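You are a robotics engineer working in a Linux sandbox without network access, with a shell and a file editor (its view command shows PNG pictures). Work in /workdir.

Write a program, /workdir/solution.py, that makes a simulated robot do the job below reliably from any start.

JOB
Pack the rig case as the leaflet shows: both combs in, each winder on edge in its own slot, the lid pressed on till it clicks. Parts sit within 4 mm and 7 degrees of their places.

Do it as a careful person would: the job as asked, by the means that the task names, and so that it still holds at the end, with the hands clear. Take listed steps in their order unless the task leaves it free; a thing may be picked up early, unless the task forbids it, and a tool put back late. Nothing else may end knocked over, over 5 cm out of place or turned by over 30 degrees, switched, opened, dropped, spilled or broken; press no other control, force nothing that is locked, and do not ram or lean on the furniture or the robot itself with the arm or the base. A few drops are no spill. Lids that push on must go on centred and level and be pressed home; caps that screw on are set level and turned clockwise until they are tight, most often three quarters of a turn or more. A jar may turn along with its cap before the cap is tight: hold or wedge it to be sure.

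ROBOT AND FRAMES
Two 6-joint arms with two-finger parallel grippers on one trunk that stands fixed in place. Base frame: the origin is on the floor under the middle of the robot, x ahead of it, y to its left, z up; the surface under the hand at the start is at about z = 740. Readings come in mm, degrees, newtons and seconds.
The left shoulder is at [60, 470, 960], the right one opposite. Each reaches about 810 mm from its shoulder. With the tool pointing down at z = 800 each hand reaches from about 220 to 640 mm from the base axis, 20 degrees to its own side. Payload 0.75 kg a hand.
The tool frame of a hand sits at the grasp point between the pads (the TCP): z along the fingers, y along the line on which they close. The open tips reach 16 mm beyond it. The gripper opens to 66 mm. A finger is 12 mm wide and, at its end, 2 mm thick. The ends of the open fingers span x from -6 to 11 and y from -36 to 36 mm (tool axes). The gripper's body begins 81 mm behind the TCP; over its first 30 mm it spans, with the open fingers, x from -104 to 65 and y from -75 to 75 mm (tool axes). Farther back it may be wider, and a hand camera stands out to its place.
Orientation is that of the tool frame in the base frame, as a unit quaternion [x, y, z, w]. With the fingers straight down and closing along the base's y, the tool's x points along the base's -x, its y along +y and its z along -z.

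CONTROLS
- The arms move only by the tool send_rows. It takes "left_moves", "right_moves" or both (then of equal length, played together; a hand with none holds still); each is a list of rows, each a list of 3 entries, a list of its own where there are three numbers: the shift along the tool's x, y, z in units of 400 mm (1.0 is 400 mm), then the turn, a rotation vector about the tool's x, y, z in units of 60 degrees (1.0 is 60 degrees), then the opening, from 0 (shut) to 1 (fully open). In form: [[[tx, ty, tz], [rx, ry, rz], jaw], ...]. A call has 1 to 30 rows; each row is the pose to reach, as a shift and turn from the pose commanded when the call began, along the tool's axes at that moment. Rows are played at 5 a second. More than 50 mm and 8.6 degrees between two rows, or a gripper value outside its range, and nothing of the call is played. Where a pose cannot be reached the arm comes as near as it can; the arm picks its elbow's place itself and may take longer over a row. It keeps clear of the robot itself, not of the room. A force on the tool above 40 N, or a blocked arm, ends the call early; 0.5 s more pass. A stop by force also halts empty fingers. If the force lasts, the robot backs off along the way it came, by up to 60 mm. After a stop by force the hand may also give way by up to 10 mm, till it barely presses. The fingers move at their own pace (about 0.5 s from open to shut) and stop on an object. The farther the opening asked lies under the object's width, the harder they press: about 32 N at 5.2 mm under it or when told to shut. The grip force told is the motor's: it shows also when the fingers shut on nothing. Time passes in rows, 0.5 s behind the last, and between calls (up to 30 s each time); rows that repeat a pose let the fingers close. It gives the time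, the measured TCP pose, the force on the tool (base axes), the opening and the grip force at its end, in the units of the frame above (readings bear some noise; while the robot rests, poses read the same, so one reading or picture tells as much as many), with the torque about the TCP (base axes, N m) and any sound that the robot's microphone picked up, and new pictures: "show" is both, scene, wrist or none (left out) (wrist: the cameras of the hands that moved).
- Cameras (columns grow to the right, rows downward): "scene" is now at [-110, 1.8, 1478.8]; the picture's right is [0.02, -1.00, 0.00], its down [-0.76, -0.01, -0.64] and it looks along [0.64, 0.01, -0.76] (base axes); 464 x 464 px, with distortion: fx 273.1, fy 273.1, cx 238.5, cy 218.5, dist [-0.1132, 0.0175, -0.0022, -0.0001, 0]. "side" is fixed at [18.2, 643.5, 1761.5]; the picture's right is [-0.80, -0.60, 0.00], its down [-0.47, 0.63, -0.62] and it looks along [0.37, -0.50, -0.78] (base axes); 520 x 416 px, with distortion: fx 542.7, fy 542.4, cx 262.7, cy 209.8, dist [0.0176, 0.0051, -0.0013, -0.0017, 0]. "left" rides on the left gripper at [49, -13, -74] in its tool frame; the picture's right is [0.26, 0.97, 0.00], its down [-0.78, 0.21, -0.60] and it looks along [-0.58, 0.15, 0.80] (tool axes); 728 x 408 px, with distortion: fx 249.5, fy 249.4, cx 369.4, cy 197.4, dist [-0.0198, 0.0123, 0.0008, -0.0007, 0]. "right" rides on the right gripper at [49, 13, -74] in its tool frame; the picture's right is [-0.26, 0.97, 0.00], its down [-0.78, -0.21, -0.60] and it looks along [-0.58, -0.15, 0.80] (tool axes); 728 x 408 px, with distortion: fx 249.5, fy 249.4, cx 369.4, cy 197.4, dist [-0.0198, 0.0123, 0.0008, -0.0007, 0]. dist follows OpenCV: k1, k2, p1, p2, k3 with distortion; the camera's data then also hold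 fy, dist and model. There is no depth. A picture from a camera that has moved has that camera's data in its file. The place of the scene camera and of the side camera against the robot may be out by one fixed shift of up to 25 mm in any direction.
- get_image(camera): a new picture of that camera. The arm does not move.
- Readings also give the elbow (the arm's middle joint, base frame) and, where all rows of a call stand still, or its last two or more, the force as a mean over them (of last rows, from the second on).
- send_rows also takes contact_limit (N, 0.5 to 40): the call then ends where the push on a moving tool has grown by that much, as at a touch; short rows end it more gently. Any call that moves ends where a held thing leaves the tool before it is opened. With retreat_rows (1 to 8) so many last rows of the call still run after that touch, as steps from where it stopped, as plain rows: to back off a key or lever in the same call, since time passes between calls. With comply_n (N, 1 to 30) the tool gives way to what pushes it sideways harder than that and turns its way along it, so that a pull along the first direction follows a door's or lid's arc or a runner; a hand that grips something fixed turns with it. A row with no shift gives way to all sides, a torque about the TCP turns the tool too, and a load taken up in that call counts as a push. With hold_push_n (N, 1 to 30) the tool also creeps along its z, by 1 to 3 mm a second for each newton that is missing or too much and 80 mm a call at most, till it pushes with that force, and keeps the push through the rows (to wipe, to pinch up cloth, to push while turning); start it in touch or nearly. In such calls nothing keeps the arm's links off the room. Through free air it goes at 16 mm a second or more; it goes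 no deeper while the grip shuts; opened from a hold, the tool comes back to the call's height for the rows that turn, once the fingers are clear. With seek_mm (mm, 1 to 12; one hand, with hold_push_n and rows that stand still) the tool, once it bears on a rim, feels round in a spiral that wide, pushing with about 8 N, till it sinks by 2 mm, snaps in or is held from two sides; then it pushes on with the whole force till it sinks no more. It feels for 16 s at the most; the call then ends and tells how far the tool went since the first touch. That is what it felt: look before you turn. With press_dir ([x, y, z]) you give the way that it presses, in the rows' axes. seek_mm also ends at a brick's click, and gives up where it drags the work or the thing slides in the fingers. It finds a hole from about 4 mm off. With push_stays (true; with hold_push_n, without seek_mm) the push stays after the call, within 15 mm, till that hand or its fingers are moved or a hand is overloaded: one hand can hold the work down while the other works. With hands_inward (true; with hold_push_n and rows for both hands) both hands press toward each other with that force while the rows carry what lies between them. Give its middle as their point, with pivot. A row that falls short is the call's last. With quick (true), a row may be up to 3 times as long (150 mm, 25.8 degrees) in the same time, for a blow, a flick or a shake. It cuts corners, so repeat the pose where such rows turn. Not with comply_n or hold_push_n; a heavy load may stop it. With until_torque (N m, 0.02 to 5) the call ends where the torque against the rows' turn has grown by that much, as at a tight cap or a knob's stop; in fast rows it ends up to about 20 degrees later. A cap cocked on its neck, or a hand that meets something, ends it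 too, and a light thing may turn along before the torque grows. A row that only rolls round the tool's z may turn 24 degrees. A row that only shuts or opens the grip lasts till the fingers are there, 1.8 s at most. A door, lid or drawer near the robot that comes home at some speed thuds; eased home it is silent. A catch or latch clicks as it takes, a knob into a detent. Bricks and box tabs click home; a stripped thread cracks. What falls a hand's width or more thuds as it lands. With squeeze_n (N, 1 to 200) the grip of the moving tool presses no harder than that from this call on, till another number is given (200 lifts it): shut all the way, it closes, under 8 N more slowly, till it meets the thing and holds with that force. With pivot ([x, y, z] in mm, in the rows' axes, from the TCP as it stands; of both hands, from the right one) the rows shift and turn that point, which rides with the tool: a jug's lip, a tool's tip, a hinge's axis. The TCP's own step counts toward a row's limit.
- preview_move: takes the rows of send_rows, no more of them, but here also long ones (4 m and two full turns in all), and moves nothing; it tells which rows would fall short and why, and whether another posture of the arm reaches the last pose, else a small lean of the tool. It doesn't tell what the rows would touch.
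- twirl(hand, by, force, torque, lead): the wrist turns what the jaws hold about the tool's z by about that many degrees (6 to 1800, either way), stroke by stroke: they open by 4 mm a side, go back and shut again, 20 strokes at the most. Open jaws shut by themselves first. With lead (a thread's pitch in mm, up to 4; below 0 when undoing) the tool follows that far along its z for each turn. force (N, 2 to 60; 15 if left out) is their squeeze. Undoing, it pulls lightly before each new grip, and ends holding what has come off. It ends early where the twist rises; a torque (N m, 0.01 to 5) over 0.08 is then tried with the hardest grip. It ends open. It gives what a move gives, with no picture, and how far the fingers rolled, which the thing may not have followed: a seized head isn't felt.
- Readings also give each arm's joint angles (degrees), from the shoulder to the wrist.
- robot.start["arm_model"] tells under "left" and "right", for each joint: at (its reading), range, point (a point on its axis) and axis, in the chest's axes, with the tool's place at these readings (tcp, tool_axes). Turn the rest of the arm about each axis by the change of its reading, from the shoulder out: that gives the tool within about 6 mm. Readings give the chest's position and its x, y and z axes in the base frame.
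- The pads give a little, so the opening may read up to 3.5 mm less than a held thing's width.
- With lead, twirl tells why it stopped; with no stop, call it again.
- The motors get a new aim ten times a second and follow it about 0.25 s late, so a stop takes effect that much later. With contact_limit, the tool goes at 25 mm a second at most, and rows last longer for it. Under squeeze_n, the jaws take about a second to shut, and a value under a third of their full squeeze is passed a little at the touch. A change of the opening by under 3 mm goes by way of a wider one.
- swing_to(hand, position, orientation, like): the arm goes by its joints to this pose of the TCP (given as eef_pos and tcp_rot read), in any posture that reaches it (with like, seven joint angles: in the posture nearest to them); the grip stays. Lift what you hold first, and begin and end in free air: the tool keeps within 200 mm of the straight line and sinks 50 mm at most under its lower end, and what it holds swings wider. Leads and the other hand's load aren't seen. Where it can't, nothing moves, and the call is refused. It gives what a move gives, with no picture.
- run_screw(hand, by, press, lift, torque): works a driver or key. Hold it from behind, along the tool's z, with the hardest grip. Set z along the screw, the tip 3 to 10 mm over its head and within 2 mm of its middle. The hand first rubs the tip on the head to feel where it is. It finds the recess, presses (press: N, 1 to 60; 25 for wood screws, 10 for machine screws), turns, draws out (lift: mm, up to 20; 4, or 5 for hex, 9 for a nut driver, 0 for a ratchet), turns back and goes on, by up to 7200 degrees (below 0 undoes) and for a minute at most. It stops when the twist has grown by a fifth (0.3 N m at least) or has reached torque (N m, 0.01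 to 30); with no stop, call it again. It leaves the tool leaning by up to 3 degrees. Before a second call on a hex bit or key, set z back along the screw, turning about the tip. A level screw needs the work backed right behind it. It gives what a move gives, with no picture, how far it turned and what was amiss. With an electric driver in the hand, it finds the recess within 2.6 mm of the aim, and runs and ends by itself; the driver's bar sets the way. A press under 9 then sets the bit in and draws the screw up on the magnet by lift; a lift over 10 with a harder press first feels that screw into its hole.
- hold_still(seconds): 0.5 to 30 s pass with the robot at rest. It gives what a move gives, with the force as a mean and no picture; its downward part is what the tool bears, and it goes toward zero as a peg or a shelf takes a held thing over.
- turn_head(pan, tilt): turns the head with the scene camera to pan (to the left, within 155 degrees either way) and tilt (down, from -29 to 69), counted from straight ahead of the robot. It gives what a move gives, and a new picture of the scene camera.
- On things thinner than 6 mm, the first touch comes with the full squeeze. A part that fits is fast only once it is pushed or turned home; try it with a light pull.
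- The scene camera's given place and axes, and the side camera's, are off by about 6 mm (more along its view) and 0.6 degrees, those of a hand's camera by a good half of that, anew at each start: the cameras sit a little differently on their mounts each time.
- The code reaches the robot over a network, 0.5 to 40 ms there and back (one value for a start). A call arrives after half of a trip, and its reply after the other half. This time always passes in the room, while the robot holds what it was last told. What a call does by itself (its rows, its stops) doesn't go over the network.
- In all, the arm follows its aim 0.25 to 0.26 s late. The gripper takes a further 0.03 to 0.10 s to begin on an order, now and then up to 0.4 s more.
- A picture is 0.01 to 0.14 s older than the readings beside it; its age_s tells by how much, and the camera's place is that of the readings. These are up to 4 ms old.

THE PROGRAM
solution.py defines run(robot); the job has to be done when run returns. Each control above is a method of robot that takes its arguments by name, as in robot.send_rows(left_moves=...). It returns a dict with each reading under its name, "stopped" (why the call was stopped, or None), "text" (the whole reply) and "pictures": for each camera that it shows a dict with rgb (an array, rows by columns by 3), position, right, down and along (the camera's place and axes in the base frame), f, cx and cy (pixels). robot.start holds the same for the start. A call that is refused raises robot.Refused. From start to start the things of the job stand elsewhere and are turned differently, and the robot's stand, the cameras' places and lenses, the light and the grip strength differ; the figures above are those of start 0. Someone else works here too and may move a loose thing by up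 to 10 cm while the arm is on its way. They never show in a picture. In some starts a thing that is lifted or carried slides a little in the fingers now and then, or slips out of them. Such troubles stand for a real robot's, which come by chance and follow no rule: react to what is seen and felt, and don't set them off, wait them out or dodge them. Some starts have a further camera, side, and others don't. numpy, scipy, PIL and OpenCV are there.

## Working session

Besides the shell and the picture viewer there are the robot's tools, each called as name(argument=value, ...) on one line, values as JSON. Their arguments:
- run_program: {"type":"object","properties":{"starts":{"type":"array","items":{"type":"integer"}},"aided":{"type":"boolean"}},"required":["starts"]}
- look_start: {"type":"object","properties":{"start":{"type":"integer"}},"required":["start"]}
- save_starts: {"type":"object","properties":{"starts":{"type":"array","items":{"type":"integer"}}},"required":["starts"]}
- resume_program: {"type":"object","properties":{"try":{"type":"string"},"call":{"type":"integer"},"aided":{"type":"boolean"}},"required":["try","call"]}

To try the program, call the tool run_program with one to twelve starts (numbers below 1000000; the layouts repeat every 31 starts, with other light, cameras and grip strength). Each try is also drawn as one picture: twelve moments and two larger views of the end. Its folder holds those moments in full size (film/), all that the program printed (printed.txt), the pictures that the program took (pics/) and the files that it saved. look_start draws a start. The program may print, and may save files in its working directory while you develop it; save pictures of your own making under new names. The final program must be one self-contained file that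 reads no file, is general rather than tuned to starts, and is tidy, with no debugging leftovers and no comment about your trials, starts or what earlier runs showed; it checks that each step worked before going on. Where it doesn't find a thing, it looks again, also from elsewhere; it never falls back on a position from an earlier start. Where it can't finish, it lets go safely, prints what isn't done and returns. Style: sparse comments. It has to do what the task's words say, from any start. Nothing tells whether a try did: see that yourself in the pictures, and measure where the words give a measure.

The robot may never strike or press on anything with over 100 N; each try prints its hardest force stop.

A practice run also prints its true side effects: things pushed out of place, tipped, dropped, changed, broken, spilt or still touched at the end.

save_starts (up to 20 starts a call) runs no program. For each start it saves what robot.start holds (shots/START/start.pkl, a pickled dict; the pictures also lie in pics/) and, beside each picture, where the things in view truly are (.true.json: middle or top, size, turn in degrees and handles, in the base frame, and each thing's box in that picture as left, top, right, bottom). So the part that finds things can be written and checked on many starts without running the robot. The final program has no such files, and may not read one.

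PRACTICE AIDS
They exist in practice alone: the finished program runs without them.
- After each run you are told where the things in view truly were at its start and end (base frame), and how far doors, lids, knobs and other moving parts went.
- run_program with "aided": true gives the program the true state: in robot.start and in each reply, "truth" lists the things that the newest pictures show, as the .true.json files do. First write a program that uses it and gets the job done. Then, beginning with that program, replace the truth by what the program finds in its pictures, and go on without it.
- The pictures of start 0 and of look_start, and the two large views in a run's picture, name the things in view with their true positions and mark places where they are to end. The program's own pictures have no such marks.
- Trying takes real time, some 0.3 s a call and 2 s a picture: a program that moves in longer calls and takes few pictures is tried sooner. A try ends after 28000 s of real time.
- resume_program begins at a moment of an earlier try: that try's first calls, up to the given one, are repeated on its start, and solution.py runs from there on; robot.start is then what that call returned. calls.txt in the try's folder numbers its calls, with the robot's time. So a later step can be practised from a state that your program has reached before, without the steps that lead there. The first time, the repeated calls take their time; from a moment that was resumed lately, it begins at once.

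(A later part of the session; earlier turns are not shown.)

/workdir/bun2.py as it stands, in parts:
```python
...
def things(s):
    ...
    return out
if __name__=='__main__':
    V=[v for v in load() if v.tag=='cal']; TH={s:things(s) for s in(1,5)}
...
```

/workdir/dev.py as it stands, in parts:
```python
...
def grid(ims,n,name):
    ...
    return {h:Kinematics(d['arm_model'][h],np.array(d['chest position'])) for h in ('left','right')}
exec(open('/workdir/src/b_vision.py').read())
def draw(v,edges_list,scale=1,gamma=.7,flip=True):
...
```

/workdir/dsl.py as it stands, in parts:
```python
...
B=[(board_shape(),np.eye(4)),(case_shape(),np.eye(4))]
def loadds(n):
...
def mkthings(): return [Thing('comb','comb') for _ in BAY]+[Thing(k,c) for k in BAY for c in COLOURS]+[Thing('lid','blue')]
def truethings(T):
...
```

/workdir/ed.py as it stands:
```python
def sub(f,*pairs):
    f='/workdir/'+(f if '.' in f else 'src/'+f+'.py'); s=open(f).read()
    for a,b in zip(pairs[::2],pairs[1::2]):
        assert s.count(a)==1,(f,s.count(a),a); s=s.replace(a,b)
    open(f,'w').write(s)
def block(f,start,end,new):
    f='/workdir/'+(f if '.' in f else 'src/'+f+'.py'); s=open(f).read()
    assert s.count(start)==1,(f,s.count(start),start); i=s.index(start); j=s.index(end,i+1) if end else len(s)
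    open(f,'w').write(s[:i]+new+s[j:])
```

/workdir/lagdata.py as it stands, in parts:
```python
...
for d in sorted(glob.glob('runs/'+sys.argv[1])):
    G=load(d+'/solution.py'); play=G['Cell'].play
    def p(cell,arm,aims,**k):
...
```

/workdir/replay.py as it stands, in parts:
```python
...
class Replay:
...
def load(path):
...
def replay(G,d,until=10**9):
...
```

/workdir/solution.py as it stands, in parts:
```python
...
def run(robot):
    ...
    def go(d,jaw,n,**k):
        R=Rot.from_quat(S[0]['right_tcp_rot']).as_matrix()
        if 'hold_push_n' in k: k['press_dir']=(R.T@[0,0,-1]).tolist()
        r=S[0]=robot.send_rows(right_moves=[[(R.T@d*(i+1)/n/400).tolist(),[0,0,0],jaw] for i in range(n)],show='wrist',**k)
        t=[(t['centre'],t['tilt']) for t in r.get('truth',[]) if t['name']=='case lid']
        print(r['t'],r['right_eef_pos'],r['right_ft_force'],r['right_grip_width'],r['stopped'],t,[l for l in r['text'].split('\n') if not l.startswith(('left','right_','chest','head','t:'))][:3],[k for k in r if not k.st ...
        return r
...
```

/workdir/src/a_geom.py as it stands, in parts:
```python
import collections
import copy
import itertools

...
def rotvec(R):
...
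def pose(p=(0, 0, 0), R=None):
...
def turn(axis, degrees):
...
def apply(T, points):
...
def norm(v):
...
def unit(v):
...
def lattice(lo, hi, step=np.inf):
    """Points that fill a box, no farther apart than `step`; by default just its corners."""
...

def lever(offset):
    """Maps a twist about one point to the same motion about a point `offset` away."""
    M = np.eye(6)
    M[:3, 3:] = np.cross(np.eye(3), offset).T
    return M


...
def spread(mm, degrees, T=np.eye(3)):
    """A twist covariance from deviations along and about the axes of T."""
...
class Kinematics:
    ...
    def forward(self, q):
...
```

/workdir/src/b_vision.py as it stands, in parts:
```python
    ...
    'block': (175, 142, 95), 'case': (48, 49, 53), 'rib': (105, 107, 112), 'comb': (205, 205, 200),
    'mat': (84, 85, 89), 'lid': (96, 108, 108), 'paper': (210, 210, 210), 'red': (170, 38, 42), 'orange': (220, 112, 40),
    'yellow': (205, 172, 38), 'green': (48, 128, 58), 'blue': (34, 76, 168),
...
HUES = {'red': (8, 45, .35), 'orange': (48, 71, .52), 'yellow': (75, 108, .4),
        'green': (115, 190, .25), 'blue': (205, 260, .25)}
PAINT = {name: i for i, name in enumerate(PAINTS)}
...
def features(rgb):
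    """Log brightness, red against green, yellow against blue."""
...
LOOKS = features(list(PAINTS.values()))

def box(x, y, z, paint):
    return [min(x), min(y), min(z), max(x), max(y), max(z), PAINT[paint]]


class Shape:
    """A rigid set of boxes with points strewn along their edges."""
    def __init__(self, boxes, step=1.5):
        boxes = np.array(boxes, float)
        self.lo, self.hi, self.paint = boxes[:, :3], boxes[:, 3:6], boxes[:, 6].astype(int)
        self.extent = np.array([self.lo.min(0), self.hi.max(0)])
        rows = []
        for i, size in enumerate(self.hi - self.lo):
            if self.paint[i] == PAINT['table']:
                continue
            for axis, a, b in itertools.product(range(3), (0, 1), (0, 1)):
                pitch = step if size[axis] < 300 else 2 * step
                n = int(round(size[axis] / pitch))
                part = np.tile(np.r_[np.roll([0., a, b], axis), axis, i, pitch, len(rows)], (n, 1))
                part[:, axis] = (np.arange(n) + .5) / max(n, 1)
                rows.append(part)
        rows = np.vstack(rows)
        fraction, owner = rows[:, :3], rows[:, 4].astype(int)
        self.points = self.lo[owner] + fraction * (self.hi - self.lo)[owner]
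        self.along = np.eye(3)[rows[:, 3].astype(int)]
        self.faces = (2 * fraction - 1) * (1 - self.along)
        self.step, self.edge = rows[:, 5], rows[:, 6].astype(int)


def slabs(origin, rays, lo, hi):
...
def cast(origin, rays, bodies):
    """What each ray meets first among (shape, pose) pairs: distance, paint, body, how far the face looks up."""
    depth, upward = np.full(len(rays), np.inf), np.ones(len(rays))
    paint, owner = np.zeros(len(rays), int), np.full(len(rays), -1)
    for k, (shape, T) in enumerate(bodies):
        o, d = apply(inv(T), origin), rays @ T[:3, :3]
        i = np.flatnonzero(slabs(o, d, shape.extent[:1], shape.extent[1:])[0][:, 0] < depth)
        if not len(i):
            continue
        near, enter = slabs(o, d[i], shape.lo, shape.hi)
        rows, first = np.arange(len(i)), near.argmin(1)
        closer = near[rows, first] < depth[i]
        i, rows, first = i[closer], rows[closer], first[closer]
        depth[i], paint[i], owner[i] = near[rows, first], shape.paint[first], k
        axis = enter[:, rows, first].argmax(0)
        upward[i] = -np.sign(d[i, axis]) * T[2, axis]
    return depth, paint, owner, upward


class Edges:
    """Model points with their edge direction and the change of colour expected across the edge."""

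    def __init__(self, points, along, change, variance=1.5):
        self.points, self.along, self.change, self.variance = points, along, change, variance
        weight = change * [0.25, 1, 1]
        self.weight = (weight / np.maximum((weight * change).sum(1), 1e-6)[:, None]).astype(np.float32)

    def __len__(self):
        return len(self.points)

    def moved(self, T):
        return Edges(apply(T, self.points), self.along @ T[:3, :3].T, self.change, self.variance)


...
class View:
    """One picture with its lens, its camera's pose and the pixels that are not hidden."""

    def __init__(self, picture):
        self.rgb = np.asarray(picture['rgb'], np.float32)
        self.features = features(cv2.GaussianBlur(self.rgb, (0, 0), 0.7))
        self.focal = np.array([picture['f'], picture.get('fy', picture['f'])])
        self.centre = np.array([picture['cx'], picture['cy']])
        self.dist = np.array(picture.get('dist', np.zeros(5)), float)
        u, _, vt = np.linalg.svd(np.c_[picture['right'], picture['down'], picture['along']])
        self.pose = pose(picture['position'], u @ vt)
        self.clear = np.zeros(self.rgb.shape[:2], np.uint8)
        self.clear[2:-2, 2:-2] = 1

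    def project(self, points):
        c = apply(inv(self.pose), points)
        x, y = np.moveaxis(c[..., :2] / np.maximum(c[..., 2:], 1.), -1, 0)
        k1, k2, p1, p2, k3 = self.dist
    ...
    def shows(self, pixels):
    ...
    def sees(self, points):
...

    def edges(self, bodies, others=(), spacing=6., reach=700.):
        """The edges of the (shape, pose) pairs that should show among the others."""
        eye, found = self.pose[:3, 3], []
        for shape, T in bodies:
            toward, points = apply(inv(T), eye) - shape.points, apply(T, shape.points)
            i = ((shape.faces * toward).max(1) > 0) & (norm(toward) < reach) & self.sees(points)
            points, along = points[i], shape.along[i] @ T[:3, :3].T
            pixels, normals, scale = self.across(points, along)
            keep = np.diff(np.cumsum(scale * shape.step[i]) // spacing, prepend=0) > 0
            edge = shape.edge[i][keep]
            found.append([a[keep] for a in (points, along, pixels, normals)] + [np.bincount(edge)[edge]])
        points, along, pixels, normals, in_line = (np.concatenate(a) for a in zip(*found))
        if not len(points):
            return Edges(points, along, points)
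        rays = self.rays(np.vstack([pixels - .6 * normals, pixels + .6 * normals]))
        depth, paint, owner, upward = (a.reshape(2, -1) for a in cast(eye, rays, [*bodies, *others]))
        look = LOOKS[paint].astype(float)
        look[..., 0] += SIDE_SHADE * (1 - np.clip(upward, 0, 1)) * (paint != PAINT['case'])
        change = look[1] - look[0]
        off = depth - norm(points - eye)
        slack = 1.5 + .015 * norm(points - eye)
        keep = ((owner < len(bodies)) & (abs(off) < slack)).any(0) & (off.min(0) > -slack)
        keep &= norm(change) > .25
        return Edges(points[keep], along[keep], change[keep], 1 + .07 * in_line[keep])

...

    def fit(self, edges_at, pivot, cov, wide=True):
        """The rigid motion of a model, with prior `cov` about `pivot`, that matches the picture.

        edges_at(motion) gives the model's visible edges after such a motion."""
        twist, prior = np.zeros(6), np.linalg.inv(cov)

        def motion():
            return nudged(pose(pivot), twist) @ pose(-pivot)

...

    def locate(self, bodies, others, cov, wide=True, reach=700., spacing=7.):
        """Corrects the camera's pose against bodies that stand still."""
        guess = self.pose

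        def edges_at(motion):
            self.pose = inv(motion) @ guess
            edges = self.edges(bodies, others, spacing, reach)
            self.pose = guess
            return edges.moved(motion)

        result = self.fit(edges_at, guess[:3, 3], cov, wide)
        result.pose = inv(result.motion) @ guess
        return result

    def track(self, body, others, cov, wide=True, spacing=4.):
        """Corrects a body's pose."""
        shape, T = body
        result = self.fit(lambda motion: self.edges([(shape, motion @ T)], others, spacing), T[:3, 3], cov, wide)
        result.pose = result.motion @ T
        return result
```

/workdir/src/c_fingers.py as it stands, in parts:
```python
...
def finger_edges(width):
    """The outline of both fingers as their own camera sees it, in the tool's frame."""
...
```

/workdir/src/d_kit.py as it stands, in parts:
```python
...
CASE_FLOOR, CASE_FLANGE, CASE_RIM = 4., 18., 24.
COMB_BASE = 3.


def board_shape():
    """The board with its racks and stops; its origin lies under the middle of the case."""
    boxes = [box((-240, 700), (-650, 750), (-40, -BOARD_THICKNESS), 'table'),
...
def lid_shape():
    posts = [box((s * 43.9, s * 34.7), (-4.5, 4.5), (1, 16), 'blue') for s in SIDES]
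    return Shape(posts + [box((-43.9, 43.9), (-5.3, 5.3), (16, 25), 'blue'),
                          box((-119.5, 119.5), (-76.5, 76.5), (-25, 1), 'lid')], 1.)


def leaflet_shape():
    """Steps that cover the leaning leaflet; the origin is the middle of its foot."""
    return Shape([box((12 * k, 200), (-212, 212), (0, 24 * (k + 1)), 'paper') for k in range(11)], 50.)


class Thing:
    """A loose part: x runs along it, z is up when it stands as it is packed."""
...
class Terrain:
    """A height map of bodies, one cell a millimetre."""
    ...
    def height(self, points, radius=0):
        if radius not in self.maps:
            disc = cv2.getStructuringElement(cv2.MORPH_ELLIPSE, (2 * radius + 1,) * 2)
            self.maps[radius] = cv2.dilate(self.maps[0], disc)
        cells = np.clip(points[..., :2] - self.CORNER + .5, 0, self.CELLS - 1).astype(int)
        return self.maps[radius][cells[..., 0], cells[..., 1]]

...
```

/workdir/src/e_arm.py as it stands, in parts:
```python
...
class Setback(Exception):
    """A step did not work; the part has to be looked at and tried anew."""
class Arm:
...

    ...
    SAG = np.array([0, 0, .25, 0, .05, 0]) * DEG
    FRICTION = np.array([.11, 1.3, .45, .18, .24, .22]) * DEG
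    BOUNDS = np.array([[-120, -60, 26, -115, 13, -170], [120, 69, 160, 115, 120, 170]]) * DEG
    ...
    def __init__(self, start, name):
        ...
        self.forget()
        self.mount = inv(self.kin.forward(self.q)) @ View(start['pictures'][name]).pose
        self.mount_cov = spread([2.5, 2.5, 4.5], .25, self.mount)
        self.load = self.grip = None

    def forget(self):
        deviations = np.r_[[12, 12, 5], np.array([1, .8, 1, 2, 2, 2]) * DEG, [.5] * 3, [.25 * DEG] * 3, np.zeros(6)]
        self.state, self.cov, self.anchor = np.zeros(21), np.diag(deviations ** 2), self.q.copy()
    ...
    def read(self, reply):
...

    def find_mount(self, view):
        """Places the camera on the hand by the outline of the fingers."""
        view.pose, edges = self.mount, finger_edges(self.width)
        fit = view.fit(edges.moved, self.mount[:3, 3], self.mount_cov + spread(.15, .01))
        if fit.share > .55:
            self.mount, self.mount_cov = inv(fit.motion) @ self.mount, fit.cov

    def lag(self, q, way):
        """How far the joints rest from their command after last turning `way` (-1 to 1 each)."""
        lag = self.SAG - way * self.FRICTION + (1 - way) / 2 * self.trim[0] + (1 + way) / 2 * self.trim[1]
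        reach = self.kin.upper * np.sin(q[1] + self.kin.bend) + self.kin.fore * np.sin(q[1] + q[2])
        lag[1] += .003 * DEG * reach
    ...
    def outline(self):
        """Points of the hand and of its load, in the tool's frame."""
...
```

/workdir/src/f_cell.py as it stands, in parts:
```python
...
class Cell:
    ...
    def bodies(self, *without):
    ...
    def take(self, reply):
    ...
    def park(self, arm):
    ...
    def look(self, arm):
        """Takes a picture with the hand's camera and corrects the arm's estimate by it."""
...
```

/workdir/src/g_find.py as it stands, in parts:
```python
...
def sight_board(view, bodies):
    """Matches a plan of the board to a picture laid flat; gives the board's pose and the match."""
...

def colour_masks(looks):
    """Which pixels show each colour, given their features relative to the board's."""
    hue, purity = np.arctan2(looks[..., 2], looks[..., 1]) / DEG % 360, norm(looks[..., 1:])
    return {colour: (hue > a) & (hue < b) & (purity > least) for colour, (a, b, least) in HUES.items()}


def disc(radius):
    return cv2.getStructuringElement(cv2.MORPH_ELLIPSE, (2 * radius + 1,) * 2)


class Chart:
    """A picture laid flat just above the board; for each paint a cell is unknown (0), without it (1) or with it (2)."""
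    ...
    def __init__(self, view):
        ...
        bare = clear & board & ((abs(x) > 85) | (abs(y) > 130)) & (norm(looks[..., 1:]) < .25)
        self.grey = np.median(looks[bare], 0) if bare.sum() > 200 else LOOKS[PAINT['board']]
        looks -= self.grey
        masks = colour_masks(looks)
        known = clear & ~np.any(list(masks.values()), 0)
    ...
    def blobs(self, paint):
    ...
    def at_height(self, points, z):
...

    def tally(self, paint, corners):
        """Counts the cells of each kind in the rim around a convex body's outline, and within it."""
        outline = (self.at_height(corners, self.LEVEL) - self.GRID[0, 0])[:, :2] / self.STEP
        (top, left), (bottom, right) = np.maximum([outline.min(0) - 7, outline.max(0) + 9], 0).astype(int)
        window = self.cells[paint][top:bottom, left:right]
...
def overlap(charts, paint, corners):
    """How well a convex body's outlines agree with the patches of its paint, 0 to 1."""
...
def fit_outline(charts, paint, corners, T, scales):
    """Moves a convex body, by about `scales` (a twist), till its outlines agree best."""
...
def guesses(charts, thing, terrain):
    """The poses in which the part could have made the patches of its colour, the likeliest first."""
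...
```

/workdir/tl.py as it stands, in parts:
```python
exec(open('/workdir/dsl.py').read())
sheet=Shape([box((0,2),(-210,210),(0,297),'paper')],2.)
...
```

View /workdir/v/a.png

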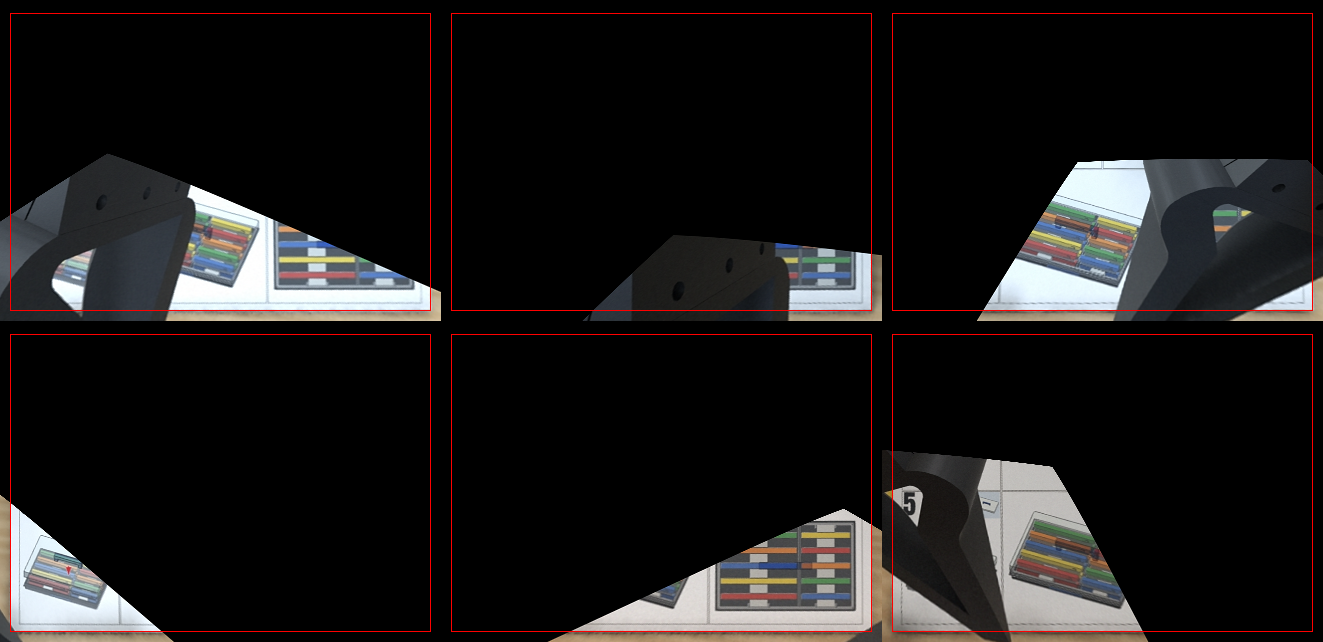

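```bash
cd /workdir && export OMP_NUM_THREADS=1 && python3 - <<'E'
from ed import *
# vision
sub('b_vision',
"    def __init__(self, picture):\n","    def __init__(self, picture, reach=480., spacing=4.):\n        self.reach, self.spacing = reach, spacing\n",
"    def edges(self, bodies, others=(), spacing=6., reach=700.):","    def edges(self, bodies, others, spacing):",
"(norm(toward) < reach)","(norm(toward) < self.reach)",
"    def locate(self, bodies, others, cov, wide=True, reach=700., spacing=7.):","    def locate(self, bodies, others, cov, wide=True):",
"self.edges(bodies, others, spacing, reach)","self.edges(bodies, others, 1.75 * self.spacing)",
"cov, wide=True, spacing=4.):","cov, wide=True):",
"others, spacing), T[:3, 3], cov, wide)","others, self.spacing), T[:3, 3], cov, wide)",
"def box(x, y, z, paint):",'''def colour_masks(looks):
    """Which pixels show each colour, given their features relative to grey."""
    hue, purity = np.arctan2(looks[..., 2], looks[..., 1]) / DEG % 360, norm(looks[..., 1:])
    return {colour: (hue > a) & (hue < b) & (purity > least) for colour, (a, b, least) in HUES.items()}


def box(x, y, z, paint):''',
"        self.clear[2:-2, 2:-2] = 1\n","""        self.clear[2:-2, 2:-2] = 1
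        looks = self.features[::4, ::4].reshape(-1, 3)
        dull = looks[(norm(looks[:, 1:]) < .22) & (looks[:, 0] > 4.4) & (looks[:, 0] < 5.45)]
        self.features[..., 1:] -= np.median(np.vstack([dull, np.zeros((200, 3))]), 0)[1:].astype(np.float32)
""")
open('src/b_vision.py','a').write('''
    def slide(self, thing, T, others):
        """How far along its length a coloured bar lies from T, and the length in mm that still does not agree."""
        lo, hi, eye = thing.patch[0], thing.patch[-1], self.pose[:3, 3]
        origin, marks = apply(inv(T), eye), np.arange(-hi[0] - 30, hi[0] + 30)
        points = apply(T, np.outer(marks, EX) + np.clip(origin, lo + 3.5, hi - 3.5) * [0, 1, 1])
        rays, pixels = unit(points - eye), self.project(points)
        depth, paint, _, _ = cast(eye, rays, others)
        telling = self.sees(points) & (depth > norm(points - eye)) & (paint != PAINT[thing.colour])
        looks = cv2.remap(self.features, pixels[None].astype(np.float32), None, cv2.INTER_LINEAR)[0]
        offsets = np.outer(np.arange(-30, 30.1, .5), EX)
        covered = np.isfinite(slabs(origin, rays @ T[:3, :3], lo + offsets, hi + offsets)[0])
        wrong = (covered != colour_masks(looks)[thing.colour][:, None])[telling].sum(0)
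        best = np.argmin(wrong + .3 * norm(offsets))
        return offsets[best], wrong[best]
''')
block('g_find','def colour_masks','def disc','')
block('g_find','def disc','class Chart','')
sub('a_geom','def lever(','''def disc(radius):
    return cv2.getStructuringElement(cv2.MORPH_ELLIPSE, (2 * radius + 1,) * 2)


def lever(''')
sub('d_kit',"""            disc = cv2.getStructuringElement(cv2.MORPH_ELLIPSE, (2 * radius + 1,) * 2)
            self.maps[radius] = cv2.dilate(self.maps[0], disc)""","            self.maps[radius] = cv2.dilate(self.maps[0], disc(radius))",
"COMB_BASE = 3.\n","COMB_BASE = 3.\nSHEET = pose(4 * EZ) @ turn(EY, 29)\nSTRIPES = {'long': (-134, -61), 'short': (-187, -143)}\nFIRST_STRIPE, STRIPE_PITCH = 35., 15.4\n")
sub('g_find',"        self.grey = np.median(looks[bare], 0) if bare.sum() > 200 else LOOKS[PAINT['board']]\n        looks -= self.grey\n","        looks -= np.median(looks[bare], 0) if bare.sum() > 200 else LOOKS[PAINT['board']]\n")
open('src/g_find.py','a').write('''

def overview(cell):
    """Looks at the whole board with the head's camera; gives the chart and the base's pose as seen from there."""
    for arm in cell.arms:
        cell.park(arm)
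    for pan, tilt in ((0, 48), (-25, 52), (25, 52), (0, 35)):
        view = View(cell.take(cell.robot.turn_head(pan=pan, tilt=tilt))['pictures']['scene'], 2000., 1.7)
        camera, fixed = view.pose, cell.bodies()[:2]
        view.pose = inv(sight_board(view, fixed)[1]) @ camera
        L = lever(view.pose[:3, 3])
        fit = view.locate(fixed, cell.bodies()[2:], L @ spread([8, 8, 12], [1, 1, 1.5]) @ L.T)
        if fit.share > .5 and fit.matched > 300:
            view.pose, board = fit.pose, camera @ inv(fit.pose)
            board = pose((*board[:2, 3], TABLE_HEIGHT + BOARD_THICKNESS)) @ turn(EZ, rotvec(board)[2] / DEG)
            return Chart(view), inv(board)
    raise Setback('the kit board is not in sight')


def find_leaflet(cell, chart):
    """Places the leaflet as an obstacle, and gives its sheet's shape and pose."""
    sheet = Shape([box((0, 2), (-210, 210), (0, 297), 'paper')], 2.)
    corners, found = apply(SHEET, lattice(*sheet.extent)), [(.6, None)]
    for blob in chart.blobs('paper'):
        front = blob[blob[:, 0] <= np.percentile(blob[:, 0], 40)]
        foot = chart.at_height(np.r_[np.percentile(front[:, 0], 12), np.median(front, 0)[1:]], -BOARD_THICKNESS)
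        found.append(fit_outline([chart], 'paper', corners, pose(foot), [20, 20, 0, 0, 0, 10 * DEG]))
    foot = max(found, key=lambda guess: guess[0])[1]
    if foot is None:
        raise Setback('the leaflet is not in sight')
    fit = chart.view.track((sheet, foot @ SHEET), cell.bodies(), spread([6, 6, .5], [.2, .5, 2], foot))
    cell.leaflet = leaflet_shape(), fit.pose @ inv(SHEET)
    return sheet, fit.pose


def read_leaflet(view, sheet):
    """The colours of the stripes in the leaflet's picture from above, nearest first; None if one is not clear."""
    order = {}
    for kind, (a, b) in STRIPES.items():
        stripes = lattice((0, a, -5), (0, b, 5), 1) + np.outer(FIRST_STRIPE + STRIPE_PITCH * np.arange(5), EZ)[:, None]
        pixels = view.project(apply(sheet, stripes))
        masks = colour_masks(1.5 * cv2.remap(view.features, pixels.astype(np.float32), None, cv2.INTER_LINEAR))
        votes = np.transpose([(masks[colour] & view.shows(pixels)).mean(1) for colour in COLOURS])
        order[kind] = [COLOURS[k] for k in votes.argmax(1)]
        if len(set(order[kind])) < 5 or (votes.max(1) < .6 * votes.sum(1) + .02).any():
            return None
    return order


def closeness(view, thing, T):
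    """About how many pixels a picture gives a millimetre of the part, less as more of it is hidden."""
    return view.sees(apply(T, thing.patch)).mean() ** 2 * view.focal[0] / norm(T[:3, 3] - view.pose[:3, 3])


def prove(cell, charts, thing, T):
    """Fits a guess to the edges in the closest pictures; gives how well it agrees, 0 to 1, and the pose."""
    charts = sorted(charts, key=lambda chart: -closeness(chart.view, thing, T))[:3]
    cov, matched, shown = spread([4, 3, 3], [2 if thing.kind == 'lid' else 9, 3, 2], T), 0, 10
    for chart in charts + charts[:1]:
        fit = chart.view.track((thing.shape, T), cell.bodies(thing), cov)
        matched, shown = matched + fit.matched, shown + fit.shown
        if fit.share > .5:
            T, cov = fit.pose, fit.cov + spread(.4, .4)
    return matched / shown * overlap(charts, thing.colour, apply(T, thing.patch)) ** .5, T


def identify(cell, charts, thing, poses):
    if thing.kind == 'comb':
        poses = poses + [poses[0] @ turn(EX, roll) for roll in range(30, 360, 30)]
    score, T = max((prove(cell, charts, thing, T) for T in poses), key=lambda proof: proof[0])
    note('identify %s %.2f' % (thing.name, score))
    return T if score > .55 else None


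def search(cell, charts, thing):
    """Looks for a part wherever its colour shows, and then all over the board."""
    terrain, visited = Terrain(cell.bodies(cell.lid)), []
    for _ in range(14):
        for chart, twin in itertools.product(charts, cell.things):
            if twin.pose is not None and twin.colour == thing.colour:
                chart.erase(twin.colour, apply(twin.pose, twin.patch))
        poses = [T for score, T in guesses(charts, thing, terrain) if score > .35]
        if poses and max(closeness(chart.view, thing, poses[0]) for chart in charts) > .6:
            thing.pose = identify(cell, charts, thing, poses[:3])
            if thing.pose is not None:
                return
        places = [(T[:3, 3], 2) for T in poses[:3]] + [(p, 1) for p in lattice((-150, -330, 0), (90, 330, 0), 240)]
        places = [p for p, looks in places if sum(norm(p - q) < 50 for q in visited) < looks]
        if not places:
            return
        visited.append(places[0])
        with contextlib.suppress(Setback):
            charts.append(Chart(cell.inspect(places[0], 210, cell.arms, [chart.eye for chart in charts])))


def take_stock(cell, charts):
    """Finds the parts that are not where they were last seen; larger ones first, as they hide smaller twins."""
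    for thing in cell.things:
        if thing.pose is not None and not thing.packed:
            _, without, painted = charts[0].tally(thing.colour, apply(thing.pose, thing.patch))[1]
            if without > painted:
                thing.pose = None
    for thing in sorted(cell.things, key=lambda thing: -thing.half[0]):
        if thing.pose is None:
            search(cell, charts, thing)
''')
sub('g_find','''    def tally(self''','''    def outline(self, corners):
        return (self.at_height(corners, self.LEVEL) - self.GRID[0, 0])[:, :2] / self.STEP

    def erase(self, paint, corners):
        hull = cv2.convexHull(np.round(self.outline(corners))[:, ::-1].astype(np.int32))
        cv2.polylines(self.cells[paint], [hull], True, 0, 3)
        cv2.fillConvexPoly(self.cells[paint], hull, 0)

    def tally(self''',"        outline = (self.at_height(corners, self.LEVEL) - self.GRID[0, 0])[:, :2] / self.STEP\n","        outline = self.outline(corners)\n")
sub('a_geom','import copy\n','import contextlib\nimport copy\n')
# arm
sub('e_arm',"[.11, 1.3, .45, .18, .24, .22]","[.13, 1.3, .38, .14, .24, .22]",
"""        self.mount = inv(self.kin.forward(self.q)) @ View(start['pictures'][name]).pose
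        self.mount_cov = spread([2.5, 2.5, 4.5], .25, self.mount)
""","""        self.mount = self.told_mount = inv(self.kin.forward(self.q)) @ View(start['pictures'][name]).pose
        self.mount_share = 0.
""","[[12, 12, 5],","[[15, 15, 5],")
block('e_arm','    def find_mount','    def lag','''    def find_mount(self, view):
        """Places the camera on the hand by the outline of the fingers, if this picture shows it best so far."""
        view.pose = self.told_mount
        fit = view.fit(finger_edges(self.width).moved, view.pose[:3, 3], spread([2.8, 2.8, 4.8], .25, view.pose))
        if fit.share > max(self.mount_share, .6):
            mount = inv(fit.motion) @ view.pose
            if norm(gap(mount, self.mount)) > 1:
                self.forget()
            self.mount, self.mount_share = mount, fit.share

''')
E
cat > /tmp/m.py <<'E'
exec(open('/workdir/dsl.py').read())
from replay import *
for d in sorted(glob.glob('runs/00[89]*')):
    if d.endswith('008_start7'): continue
    R=Replay(d); V,_=loadds('r'+d.split('start')[1])
    for name,vs in (('right',V[1:5]),('left',V[5:])):
        a=Arm(R.start,name); o=[]
        for v in vs:
            v.clear[2:-2,2:-2]=1; a.mount_share=0; a.mount=a.told_mount; a.find_mount(v); o.append('%.2f %s'%(a.mount_share,np.round(a.mount[:3,3],1).tolist()))
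        print(d[5:],name,*o)
E
python3 /tmp/m.py
cat > tf.py <<'E'
exec(open('/workdir/dsl.py').read())
S=[]
def note(s): S.append(s.split()[-1])
class FC(Cell):
    def __init__(s):
        s.board,s.case=B[0],Thing('case','case'); s.case.pose=np.eye(4); s.things=mkthings(); s.lid=s.things[-1]
    def inspect(s,p,*a): raise Setback()
def err(x,T):
    t=x.t; yaw=np.arctan2(T[1,0],T[0,0])/DEG-t['yaw']-90*(x.kind=='comb'); tilt=np.arccos(np.clip(abs(T[2,2]) if x.winder else T[2,2],-1,1))/DEG
    return norm(T[:3,3]-t['centre']),abs((yaw+90)%180-90),abs(tilt-min(t['tilt'],180-t['tilt']))
ORD={'long': ['red', 'yellow', 'blue', 'orange', 'green'], 'short': ['blue', 'green', 'orange', 'red', 'yellow']}
if __name__=='__main__':
  for n in sys.argv[1:]:
    V,T=loadds(n); V[0].reach,V[0].spacing=2000,1.7; th=truethings(T); t0=time.time(); C=[Chart(v) for v in V]; c=FC()
    try: sh,P=find_leaflet(c,C[0]); o=read_leaflet(V[0],P); print('==',n,P[:3,3].round(),(rotvec(c.leaflet[1])[2]/DEG).round(),o and o==ORD,end='\n' if n[0]=='r' else ' ')
    except Setback as e: print('==',n,e)
    if n[0]=='s': continue
    for x in sorted(c.things,key=lambda t:-t.half[0]):
        S.clear(); search(c,C,x)
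        print('  %s %s %s;'%(x.name.replace(' winder',''),S[:2],x.pose is not None and '%.1f %.1f %.1f'%min(err(y,x.pose) for y in th if y.name==x.name)),end='')
    print('%.1fs'%(time.time()-t0))
E
python3 tf.py r22 r30 r7 r19 s{0..33}
```

```text
008_start19 right 0.97 [48.0, 12.6, -75.5] 0.98 [48.1, 12.7, -75.6] 1.00 [48.0, 12.6, -75.5] 0.93 [48.1, 12.6, -75.5]
008_start19 left 0.96 [42.1, -10.9, -70.1] 0.68 [42.1, -10.8, -70.1] 0.95 [42.3, -10.7, -70.2] 0.89 [42.1, -10.9, -70.0] 0.85 [42.1, -10.8, -70.0]
009_start22 right 0.99 [50.4, 16.6, -76.6] 0.97 [50.5, 16.7, -76.5] 1.00 [50.4, 16.6, -76.5] 0.85 [50.4, 16.6, -76.5]
009_start22 left 0.96 [45.0, -14.8, -74.8] 0.87 [45.1, -14.8, -74.7] 0.93 [45.1, -14.8, -74.7] 0.99 [45.1, -14.7, -74.7] 0.88 [45.0, -14.8, -74.7]
009_start30 right 0.87 [50.7, 11.3, -69.6] 0.82 [50.7, 11.3, -69.6] 1.00 [50.7, 11.3, -69.6] 0.83 [50.8, 11.2, -69.8]
009_start30 left 0.86 [49.3, -13.4, -77.9] 0.84 [49.3, -13.5, -77.8] 0.88 [49.3, -13.5, -77.9] 0.90 [49.3, -13.5, -77.8] 0.97 [49.3, -13.5, -77.8]
009_start7 right 0.94 [49.9, 13.4, -75.8] 0.97 [49.9, 13.4, -75.8] 1.00 [49.9, 13.4, -75.8] 0.98 [50.0, 13.4, -75.8]
009_start7 left 0.87 [53.9, -14.8, -75.7] 0.94 [53.9, -14.8, -75.6] 0.97 [53.9, -14.8, -75.6] 1.00 [53.9, -14.8, -75.6] 0.98 [53.9, -14.8, -75.6]
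== r22 [217. -56.  -8.] 6.0 NoneTraceback (most recent call last):
  File "/workdir/tf.py", line 19, in <module>
    S.clear(); search(c,C,x)
               ~~~~~~^^^^^^^
  File "<string>", line 1241, in search
AttributeError: 'FC' object has no attribute 'arms'
```

```bash
cd /workdir && export OMP_NUM_THREADS=1 && sed -i 's/s.lid=s.things\[-1\]/s.lid=s.things[-1]; s.arms=[]/' tf.py && python3 tf.py r22 r30 r7 r19 s{0..33}
```

```text
== r22 [217. -56.  -8.] 6.0 None
  lid ['0.54', '0.54'] False;  comb ['0.80'] 0.5 0.6 0.2;  comb ['0.72'] 1.2 0.2 0.4;  long red ['0.78'] 0.4 0.0 0.2;  long orange ['0.89'] 0.9 0.6 1.3;  long yellow ['0.75'] 1.1 0.6 2.7;  long green [] False;  long blue ['0.77'] 0.5 0.0 0.4;  short red ['0.81'] 1.0 0.2 1.8;  short orange ['0.81'] 0.5 0.1 0.5;  short yellow ['0.74'] 0.4 0.1 1.0;  short green ['0.83'] 0.8 0.5 1.8;  short blue ['0.81'] 0.6 0.6 1.0;16.3s
== r30 [214.   6.  -8.] 10.0 None
  lid ['0.60'] 0.4 0.2 2.4;  comb ['0.78'] 0.6 0.6 0.6;  comb ['0.73'] 0.5 0.0 0.2;  long red ['0.78'] 0.8 0.0 1.0;  long orange ['0.88'] 0.6 0.5 0.8;  long yellow ['0.74'] 0.5 0.3 0.1;  long green ['0.79'] 0.2 0.0 0.6;  long blue [] False;  short red ['0.76'] 0.6 0.3 1.4;  short orange ['0.71'] 0.5 0.0 0.1;  short yellow ['0.82'] 0.5 0.3 1.2;  short green ['0.81'] 0.5 0.2 1.0;  short blue ['0.87'] 0.4 0.2 1.0;12.5s
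== r7 [194. -26.  -8.] 2.0 None
  lid ['0.63'] 2.2 0.3 4.8;  comb ['0.82'] 1.8 0.0 0.9;  comb ['0.77'] 0.4 0.2 0.4;  long red ['0.78'] 0.5 0.0 0.5;  long orange ['0.88'] 0.6 0.2 0.6;  long yellow [] False;  long green ['0.81'] 0.7 0.0 0.4;  long blue ['0.79'] 0.6 0.0 0.9;  short red ['0.88'] 0.7 0.2 1.1;  short orange [] False;  short yellow [] False;  short green ['0.74'] 0.3 0.5 1.0;  short blue ['0.85'] 0.2 0.3 0.6;15.5s
== r19 [219.  -1.  -8.] -8.0 None
  lid ['0.54', '0.54'] False;  comb ['0.85'] 0.8 0.0 0.1;  comb ['0.84'] 1.1 0.0 0.7;  long red ['0.78'] 0.8 0.0 0.3;  long orange ['0.83'] 1.2 0.5 0.8;  long yellow ['0.71'] 0.8 0.0 1.7;  long green ['0.84'] 0.8 0.1 0.3;  long blue ['0.79'] 0.8 0.0 0.2;  short red ['0.79'] 0.4 0.0 0.6;  short orange ['0.82'] 0.6 0.2 0.5;  short yellow ['0.79'] 0.4 0.4 0.3;  short green [] False;  short blue ['0.81'] 1.2 0.0 0.4;14.4s
== s0 [ 189. -100.   -8.] 1.0 None == s1 [196. -20.  -8.] -8.0 None == s2 [195. 135.  -8.] 0.0 None == s3 [206. -84.  -8.] 4.0 None == s4 [199. -65.  -8.] 4.0 None == s5 [203.   6.  -8.] -9.0 None == s6 [226.  34.  -8.] -11.0 None == s7 [ 364. -499.   -8.] -33.0 None == s8 [174. -65.  -8.] -7.0 None == s9 [207.   2.  -8.] 9.0 None == s10 [ 226. -187.   -8.] 3.0 None == s11 [223. -14.  -8.] -7.0 None == s12 [168.  40.  -8.] 4.0 None == s13 [189. -31.  -8.] 2.0 None == s14 [164. 138.  -8.] 5.0 None == s15 [191.  68.  -8.] 1.0 None == s16 [172. -44.  -8.] -4.0 None == s17 [ 282. -368.   -8.] 3.0 None == s18 [213. -72.  -8.] 8.0 None == s19 [309. 547.  -8.] 12.0 None == s20 [269. 349.  -8.] -0.0 None == s21 [171.  99.  -8.] 6.0 None == s22 [218. -55.  -8.] 6.0 None == s23 [206.  77.  -8.] -1.0 None == s24 [174. -11.  -8.] -2.0 None == s25 [344. 545.  -8.] 26.0 None == s26 [199. 256.  -8.] -16.0 None == s27 [182.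  -8.  -8.] -4.0 None == s28 [173. -85.  -8.] -7.0 None == s29 [ 191. -190.   -8.] -3.0 None == s30 [ 157. -148.   -8.] -0.0 None == s31 [172. -93.  -8.] -5.0 None == s32 [314. 478.  -8.] 6.0 None == s33 [176. 124.  -8.] 7.0 None 
```

```bash
cd /workdir && export OMP_NUM_THREADS=1 && cat > /tmp/l.py <<'E'
import sys; sys.path.insert(0,'/workdir')
from replay import *
import numpy as np, dev
ims=[]
for d,want in (('runs/009_start7',[197,212,236]),('runs/009_start30',[256,264,269])):
    G=load(d+'/solution.py'); V={}
    def hook(kind,v,cell,x):
        if kind=='look' and v.n in want:
            t=[t for t in G['Rec'].truth if t['name']=='case lid'][0]
            T=G['pose'](np.array(t['centre'])-G['Rec'].origin)@G['turn'](G['EZ'],t['yaw'])
            e=v.edges([(cell.lid.shape,T)],cell.bodies(cell.lid),14)
            im=dev.draw(v,[(e.points,(255,0,0))],1,1); cv2.putText(im,'%d tilt %d'%(v.n,t['tilt']),(5,20),0,.7,(0,255,0),2); ims.append(im)
    G['HOOK']=hook; replay(G,d,max(want))
dev.grid(ims,2,'v/a.png')
E
python3 /tmp/l.py
```

```text
(no output)
```

View /workdir/v/a.png

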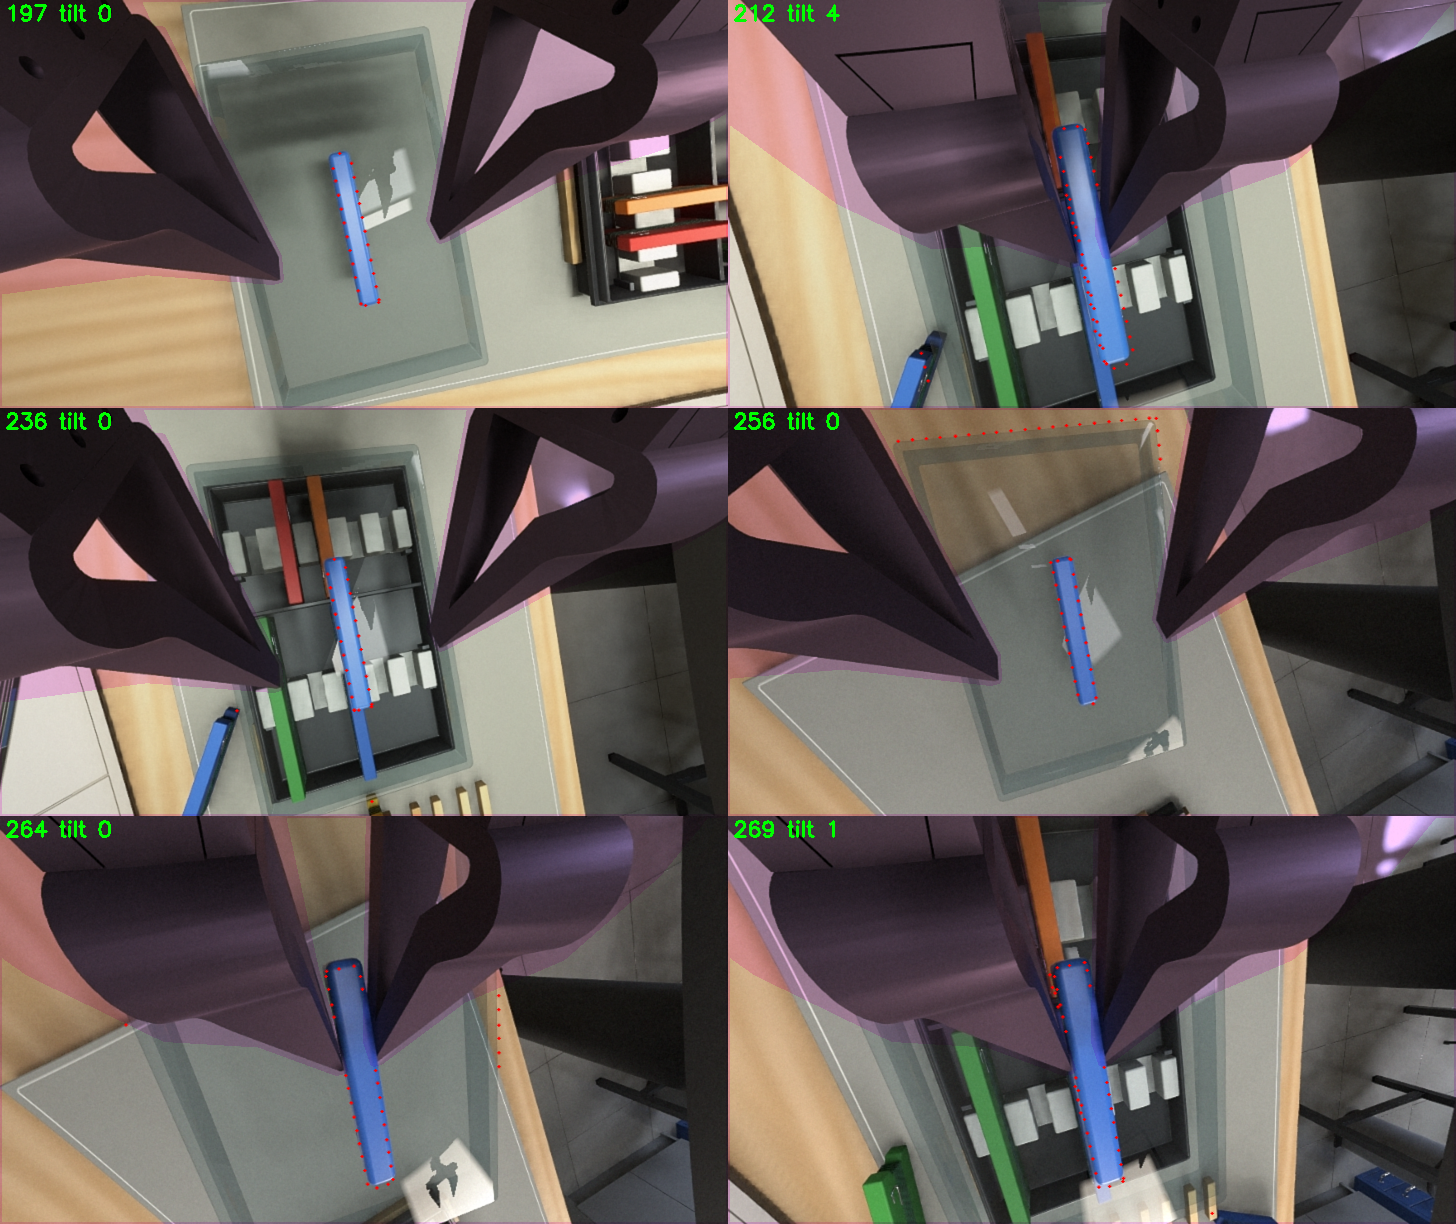

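```bash
cd /workdir && export OMP_NUM_THREADS=1 && python3 - <<'E'
from ed import *
sub('b_vision',"'lid': (96, 108, 108)","'pane': (62, 76, 76)",
"        rows, first = np.arange(len(i)), near.argmin(1)\n","        near[:, shape.panes] = np.inf\n        rows, first = np.arange(len(i)), near.argmin(1)\n",
"        self.extent = np.array([self.lo.min(0), self.hi.max(0)])\n","        self.extent, self.panes = np.array([self.lo.min(0), self.hi.max(0)]), self.paint == PAINT['pane']\n",
"class Edges:",'''def panes_crossed(origin, rays, depth, bodies):
    count = np.zeros(len(rays))
    for shape, T in bodies:
        if shape.panes.any():
            near = slabs(apply(inv(T), origin), rays @ T[:3, :3], shape.lo[shape.panes], shape.hi[shape.panes])[0]
            count += (near < depth[:, None]).sum(1)
    return count


class Edges:''',
"""        change = look[1] - look[0]
""","""        own, other = (panes_crossed(eye, rays, depth.ravel(), group).reshape(2, -1) for group in (bodies, others))
        look += (1 - .55 ** (own + other))[..., None] * (LOOKS[PAINT['pane']] - look)
        change = look[1] - look[0]
""",
"""        keep = ((owner < len(bodies)) & (abs(off) < slack)).any(0) & (off.min(0) > -slack)
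        keep &= norm(change) > .25
""","""        solid = ((owner < len(bodies)) & (abs(off) < slack)).any(0) & (norm(change) > .25)
        keep = (solid | (own[0] != own[1]) & (norm(change) > .09)) & (off.min(0) > -slack)
""")
block('d_kit',"    return Shape(posts + [box((-43.9","def leaflet_shape",'''    boxes = posts + [box((-43.9, 43.9), (-5.3, 5.3), (16, 25), 'blue'), box((-119.5, 119.5), (-76.5, 76.5), (-1, 1), 'pane')]
    for s in SIDES:
        boxes += [box((-119.5, 119.5), (s * 76.5, s * 74.5), (-25, .9), 'pane'),
                  box((s * 119.5, s * 117.5), (-74.5, 74.5), (-25, .9), 'pane')]
    return Shape(boxes, 1.)


''')
E
grep -h "look right" runs/009_start7/log.txt | tail -3 | cut -c1-100
cat > mklid.py <<'E'
import sys,pickle
from replay import *
import numpy as np
out=[]
def pk(v): return dict(rgb=v.rgb.astype(np.uint8),f=v.focal[0],fy=v.focal[1],cx=v.centre[0],cy=v.centre[1],dist=v.dist,position=v.pose[:3,3],right=v.pose[:3,0],down=v.pose[:3,1],along=v.pose[:3,2],clear=v.clear)
for d in sorted(glob.glob('runs/'+sys.argv[1])):
    G=load(d+'/solution.py')
    def hook(kind,v,cell,x):
        t=[t for t in G['Rec'].truth if t['name']=='case lid']
        if kind=='look' and t and x.name=='right':
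            c=np.array(t[0]['centre'])-G['Rec'].origin
            if np.linalg.norm(v.pose[:3,3]-c)<230: out.append((d[5:],v.n,pk(v),c,t[0]['yaw'],t[0]['tilt'],[q.pose for q in cell.things],x.load is cell.lid))
    G['HOOK']=hook; replay(G,d)
pickle.dump(out,open('ds/lid.pkl','wb'))
E
python3 mklid.py '009*'; cat > tlid.py <<'E'
exec(open('/workdir/dsl.py').read())
for d,n,p,c,yaw,tilt,poses,held in pickle.load(open('ds/lid.pkl','rb')):
    if '22' in d and held: continue
    v=View(p); v.clear=p['clear']; th=mkthings()
    oth=B+[(t.shape,P) for t,P in zip(th[:-1],poses) if P is not None]
    T=pose(c+[2,-2,1])@turn(EZ,yaw+1)@turn(EY,2)
    f=v.track((th[-1].shape,T),oth,spread([3,3,2],[2.5,2.5,2])); P=f.pose
    print(d,n,held,f.matched,'%.2f'%f.share,(P[:3,3]-c).round(1),'yaw %.1f tilt %.1f/%d'%((np.arctan2(P[1,0],P[0,0])/DEG-yaw+90)%180-90,np.arccos(P[2,2])/DEG,tilt),'slide',v.slide(th[-1],P,oth)[0][0])
E
python3 tlid.py
```

```text
[224 345s] look right n 264 share 0.93 corr [0.1 -0. 0.1 0. -0. -0. ] w 11.5
[226 347s] look right n 272 share 0.97 corr [-0.1 -0. 0. 0. 0. 0. ] w 11.5
[236 358s] look right n 231 share 0.88 corr [0.3 0.1 -0. 0. 0.1 -0. ] w 65.8
009_start22 305 False 370 0.80 [-0.6 -0.8 -2. ] yaw 0.2 tilt 1.0/0 slide 0.0
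009_start22 309 False 325 0.79 [-0.4 -0.6 -1.5] yaw -0.3 tilt 0.3/0 slide 0.0
009_start22 358 False 286 0.65 [ 0.1 -0.7 -1.9] yaw -0.4 tilt 4.0/3 slide 0.0
009_start30 256 False 498 0.77 [-1.1 -0.7 -2. ] yaw -0.1 tilt 0.7/0 slide 0.0
009_start30 260 False 319 0.77 [-0.5  0.8 -1.9] yaw -0.2 tilt 0.6/0 slide -0.5
009_start30 264 True 331 0.66 [-1.1  0.5 -1.5] yaw -0.0 tilt 0.9/0 slide 0.5
009_start30 266 True 240 0.51 [ 2.7 -4.  -1.2] yaw -0.1 tilt 3.6/2 slide 0.0
009_start30 269 True 385 0.75 [-1.1 -0.7 -1.3] yaw -0.4 tilt 1.1/1 slide 1.0
009_start30 275 True 299 0.79 [-0.6 -4.  -2. ] yaw -0.1 tilt 0.3/1 slide -2.0
009_start30 280 False 271 0.73 [-1.  -1.3 -1.4] yaw -0.0 tilt 0.6/0 slide 0.0
009_start7 55 False 62 0.60 [ 0.5 -0.9  2.3] yaw 1.0 tilt 2.6/0 slide 0.0
009_start7 59 False 29 0.43 [ 1.9 -0.7  0.6] yaw 1.2 tilt 2.0/0 slide 0.0
009_start7 63 False 57 0.54 [ 1.5 -1.8  2.5] yaw 2.2 tilt 6.2/0 slide 0.0
009_start7 82 False 0 0.00 [ 2. -2.  1.] yaw 1.0 tilt 2.0/0 slide 0.0
009_start7 197 False 464 0.92 [ 0.7 -0.6 -1.4] yaw 0.5 tilt 0.3/0 slide 0.0
009_start7 201 False 239 0.73 [ 0.8 -0.8 -1.2] yaw 0.6 tilt 0.5/0 slide 0.0
009_start7 206 True 203 0.47 [-0.7 -0.  -0.3] yaw -0.2 tilt 1.6/1 slide -0.5
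009_start7 209 True 222 0.54 [ 0.  -0.9  0.4] yaw -0.2 tilt 2.8/4 slide -0.5
009_start7 212 True 225 0.55 [ 0.3 -1.4  0.5] yaw -0.5 tilt 2.6/4 slide -0.5
009_start7 218 True 286 0.71 [ 1.7 -1.3 -2.2] yaw -0.0 tilt 1.8/1 slide 0.0
009_start7 220 True 319 0.72 [ 0.1 -2.2 -1.5] yaw 0.1 tilt 1.5/1 slide 0.0
009_start7 222 True 329 0.74 [-0.1 -1.4 -1. ] yaw -0.1 tilt 1.5/1 slide 0.0
009_start7 224 True 320 0.73 [-0.4 -2.4 -1.5] yaw -0.0 tilt 1.2/1 slide -1.5
009_start7 226 True 332 0.75 [-0.3 -1.8 -1.6] yaw -0.1 tilt 1.2/1 slide -1.5
009_start7 236 False 359 0.70 [ 0.7 -1.4 -2.4] yaw 1.3 tilt 2.2/0 slide 0.0
```

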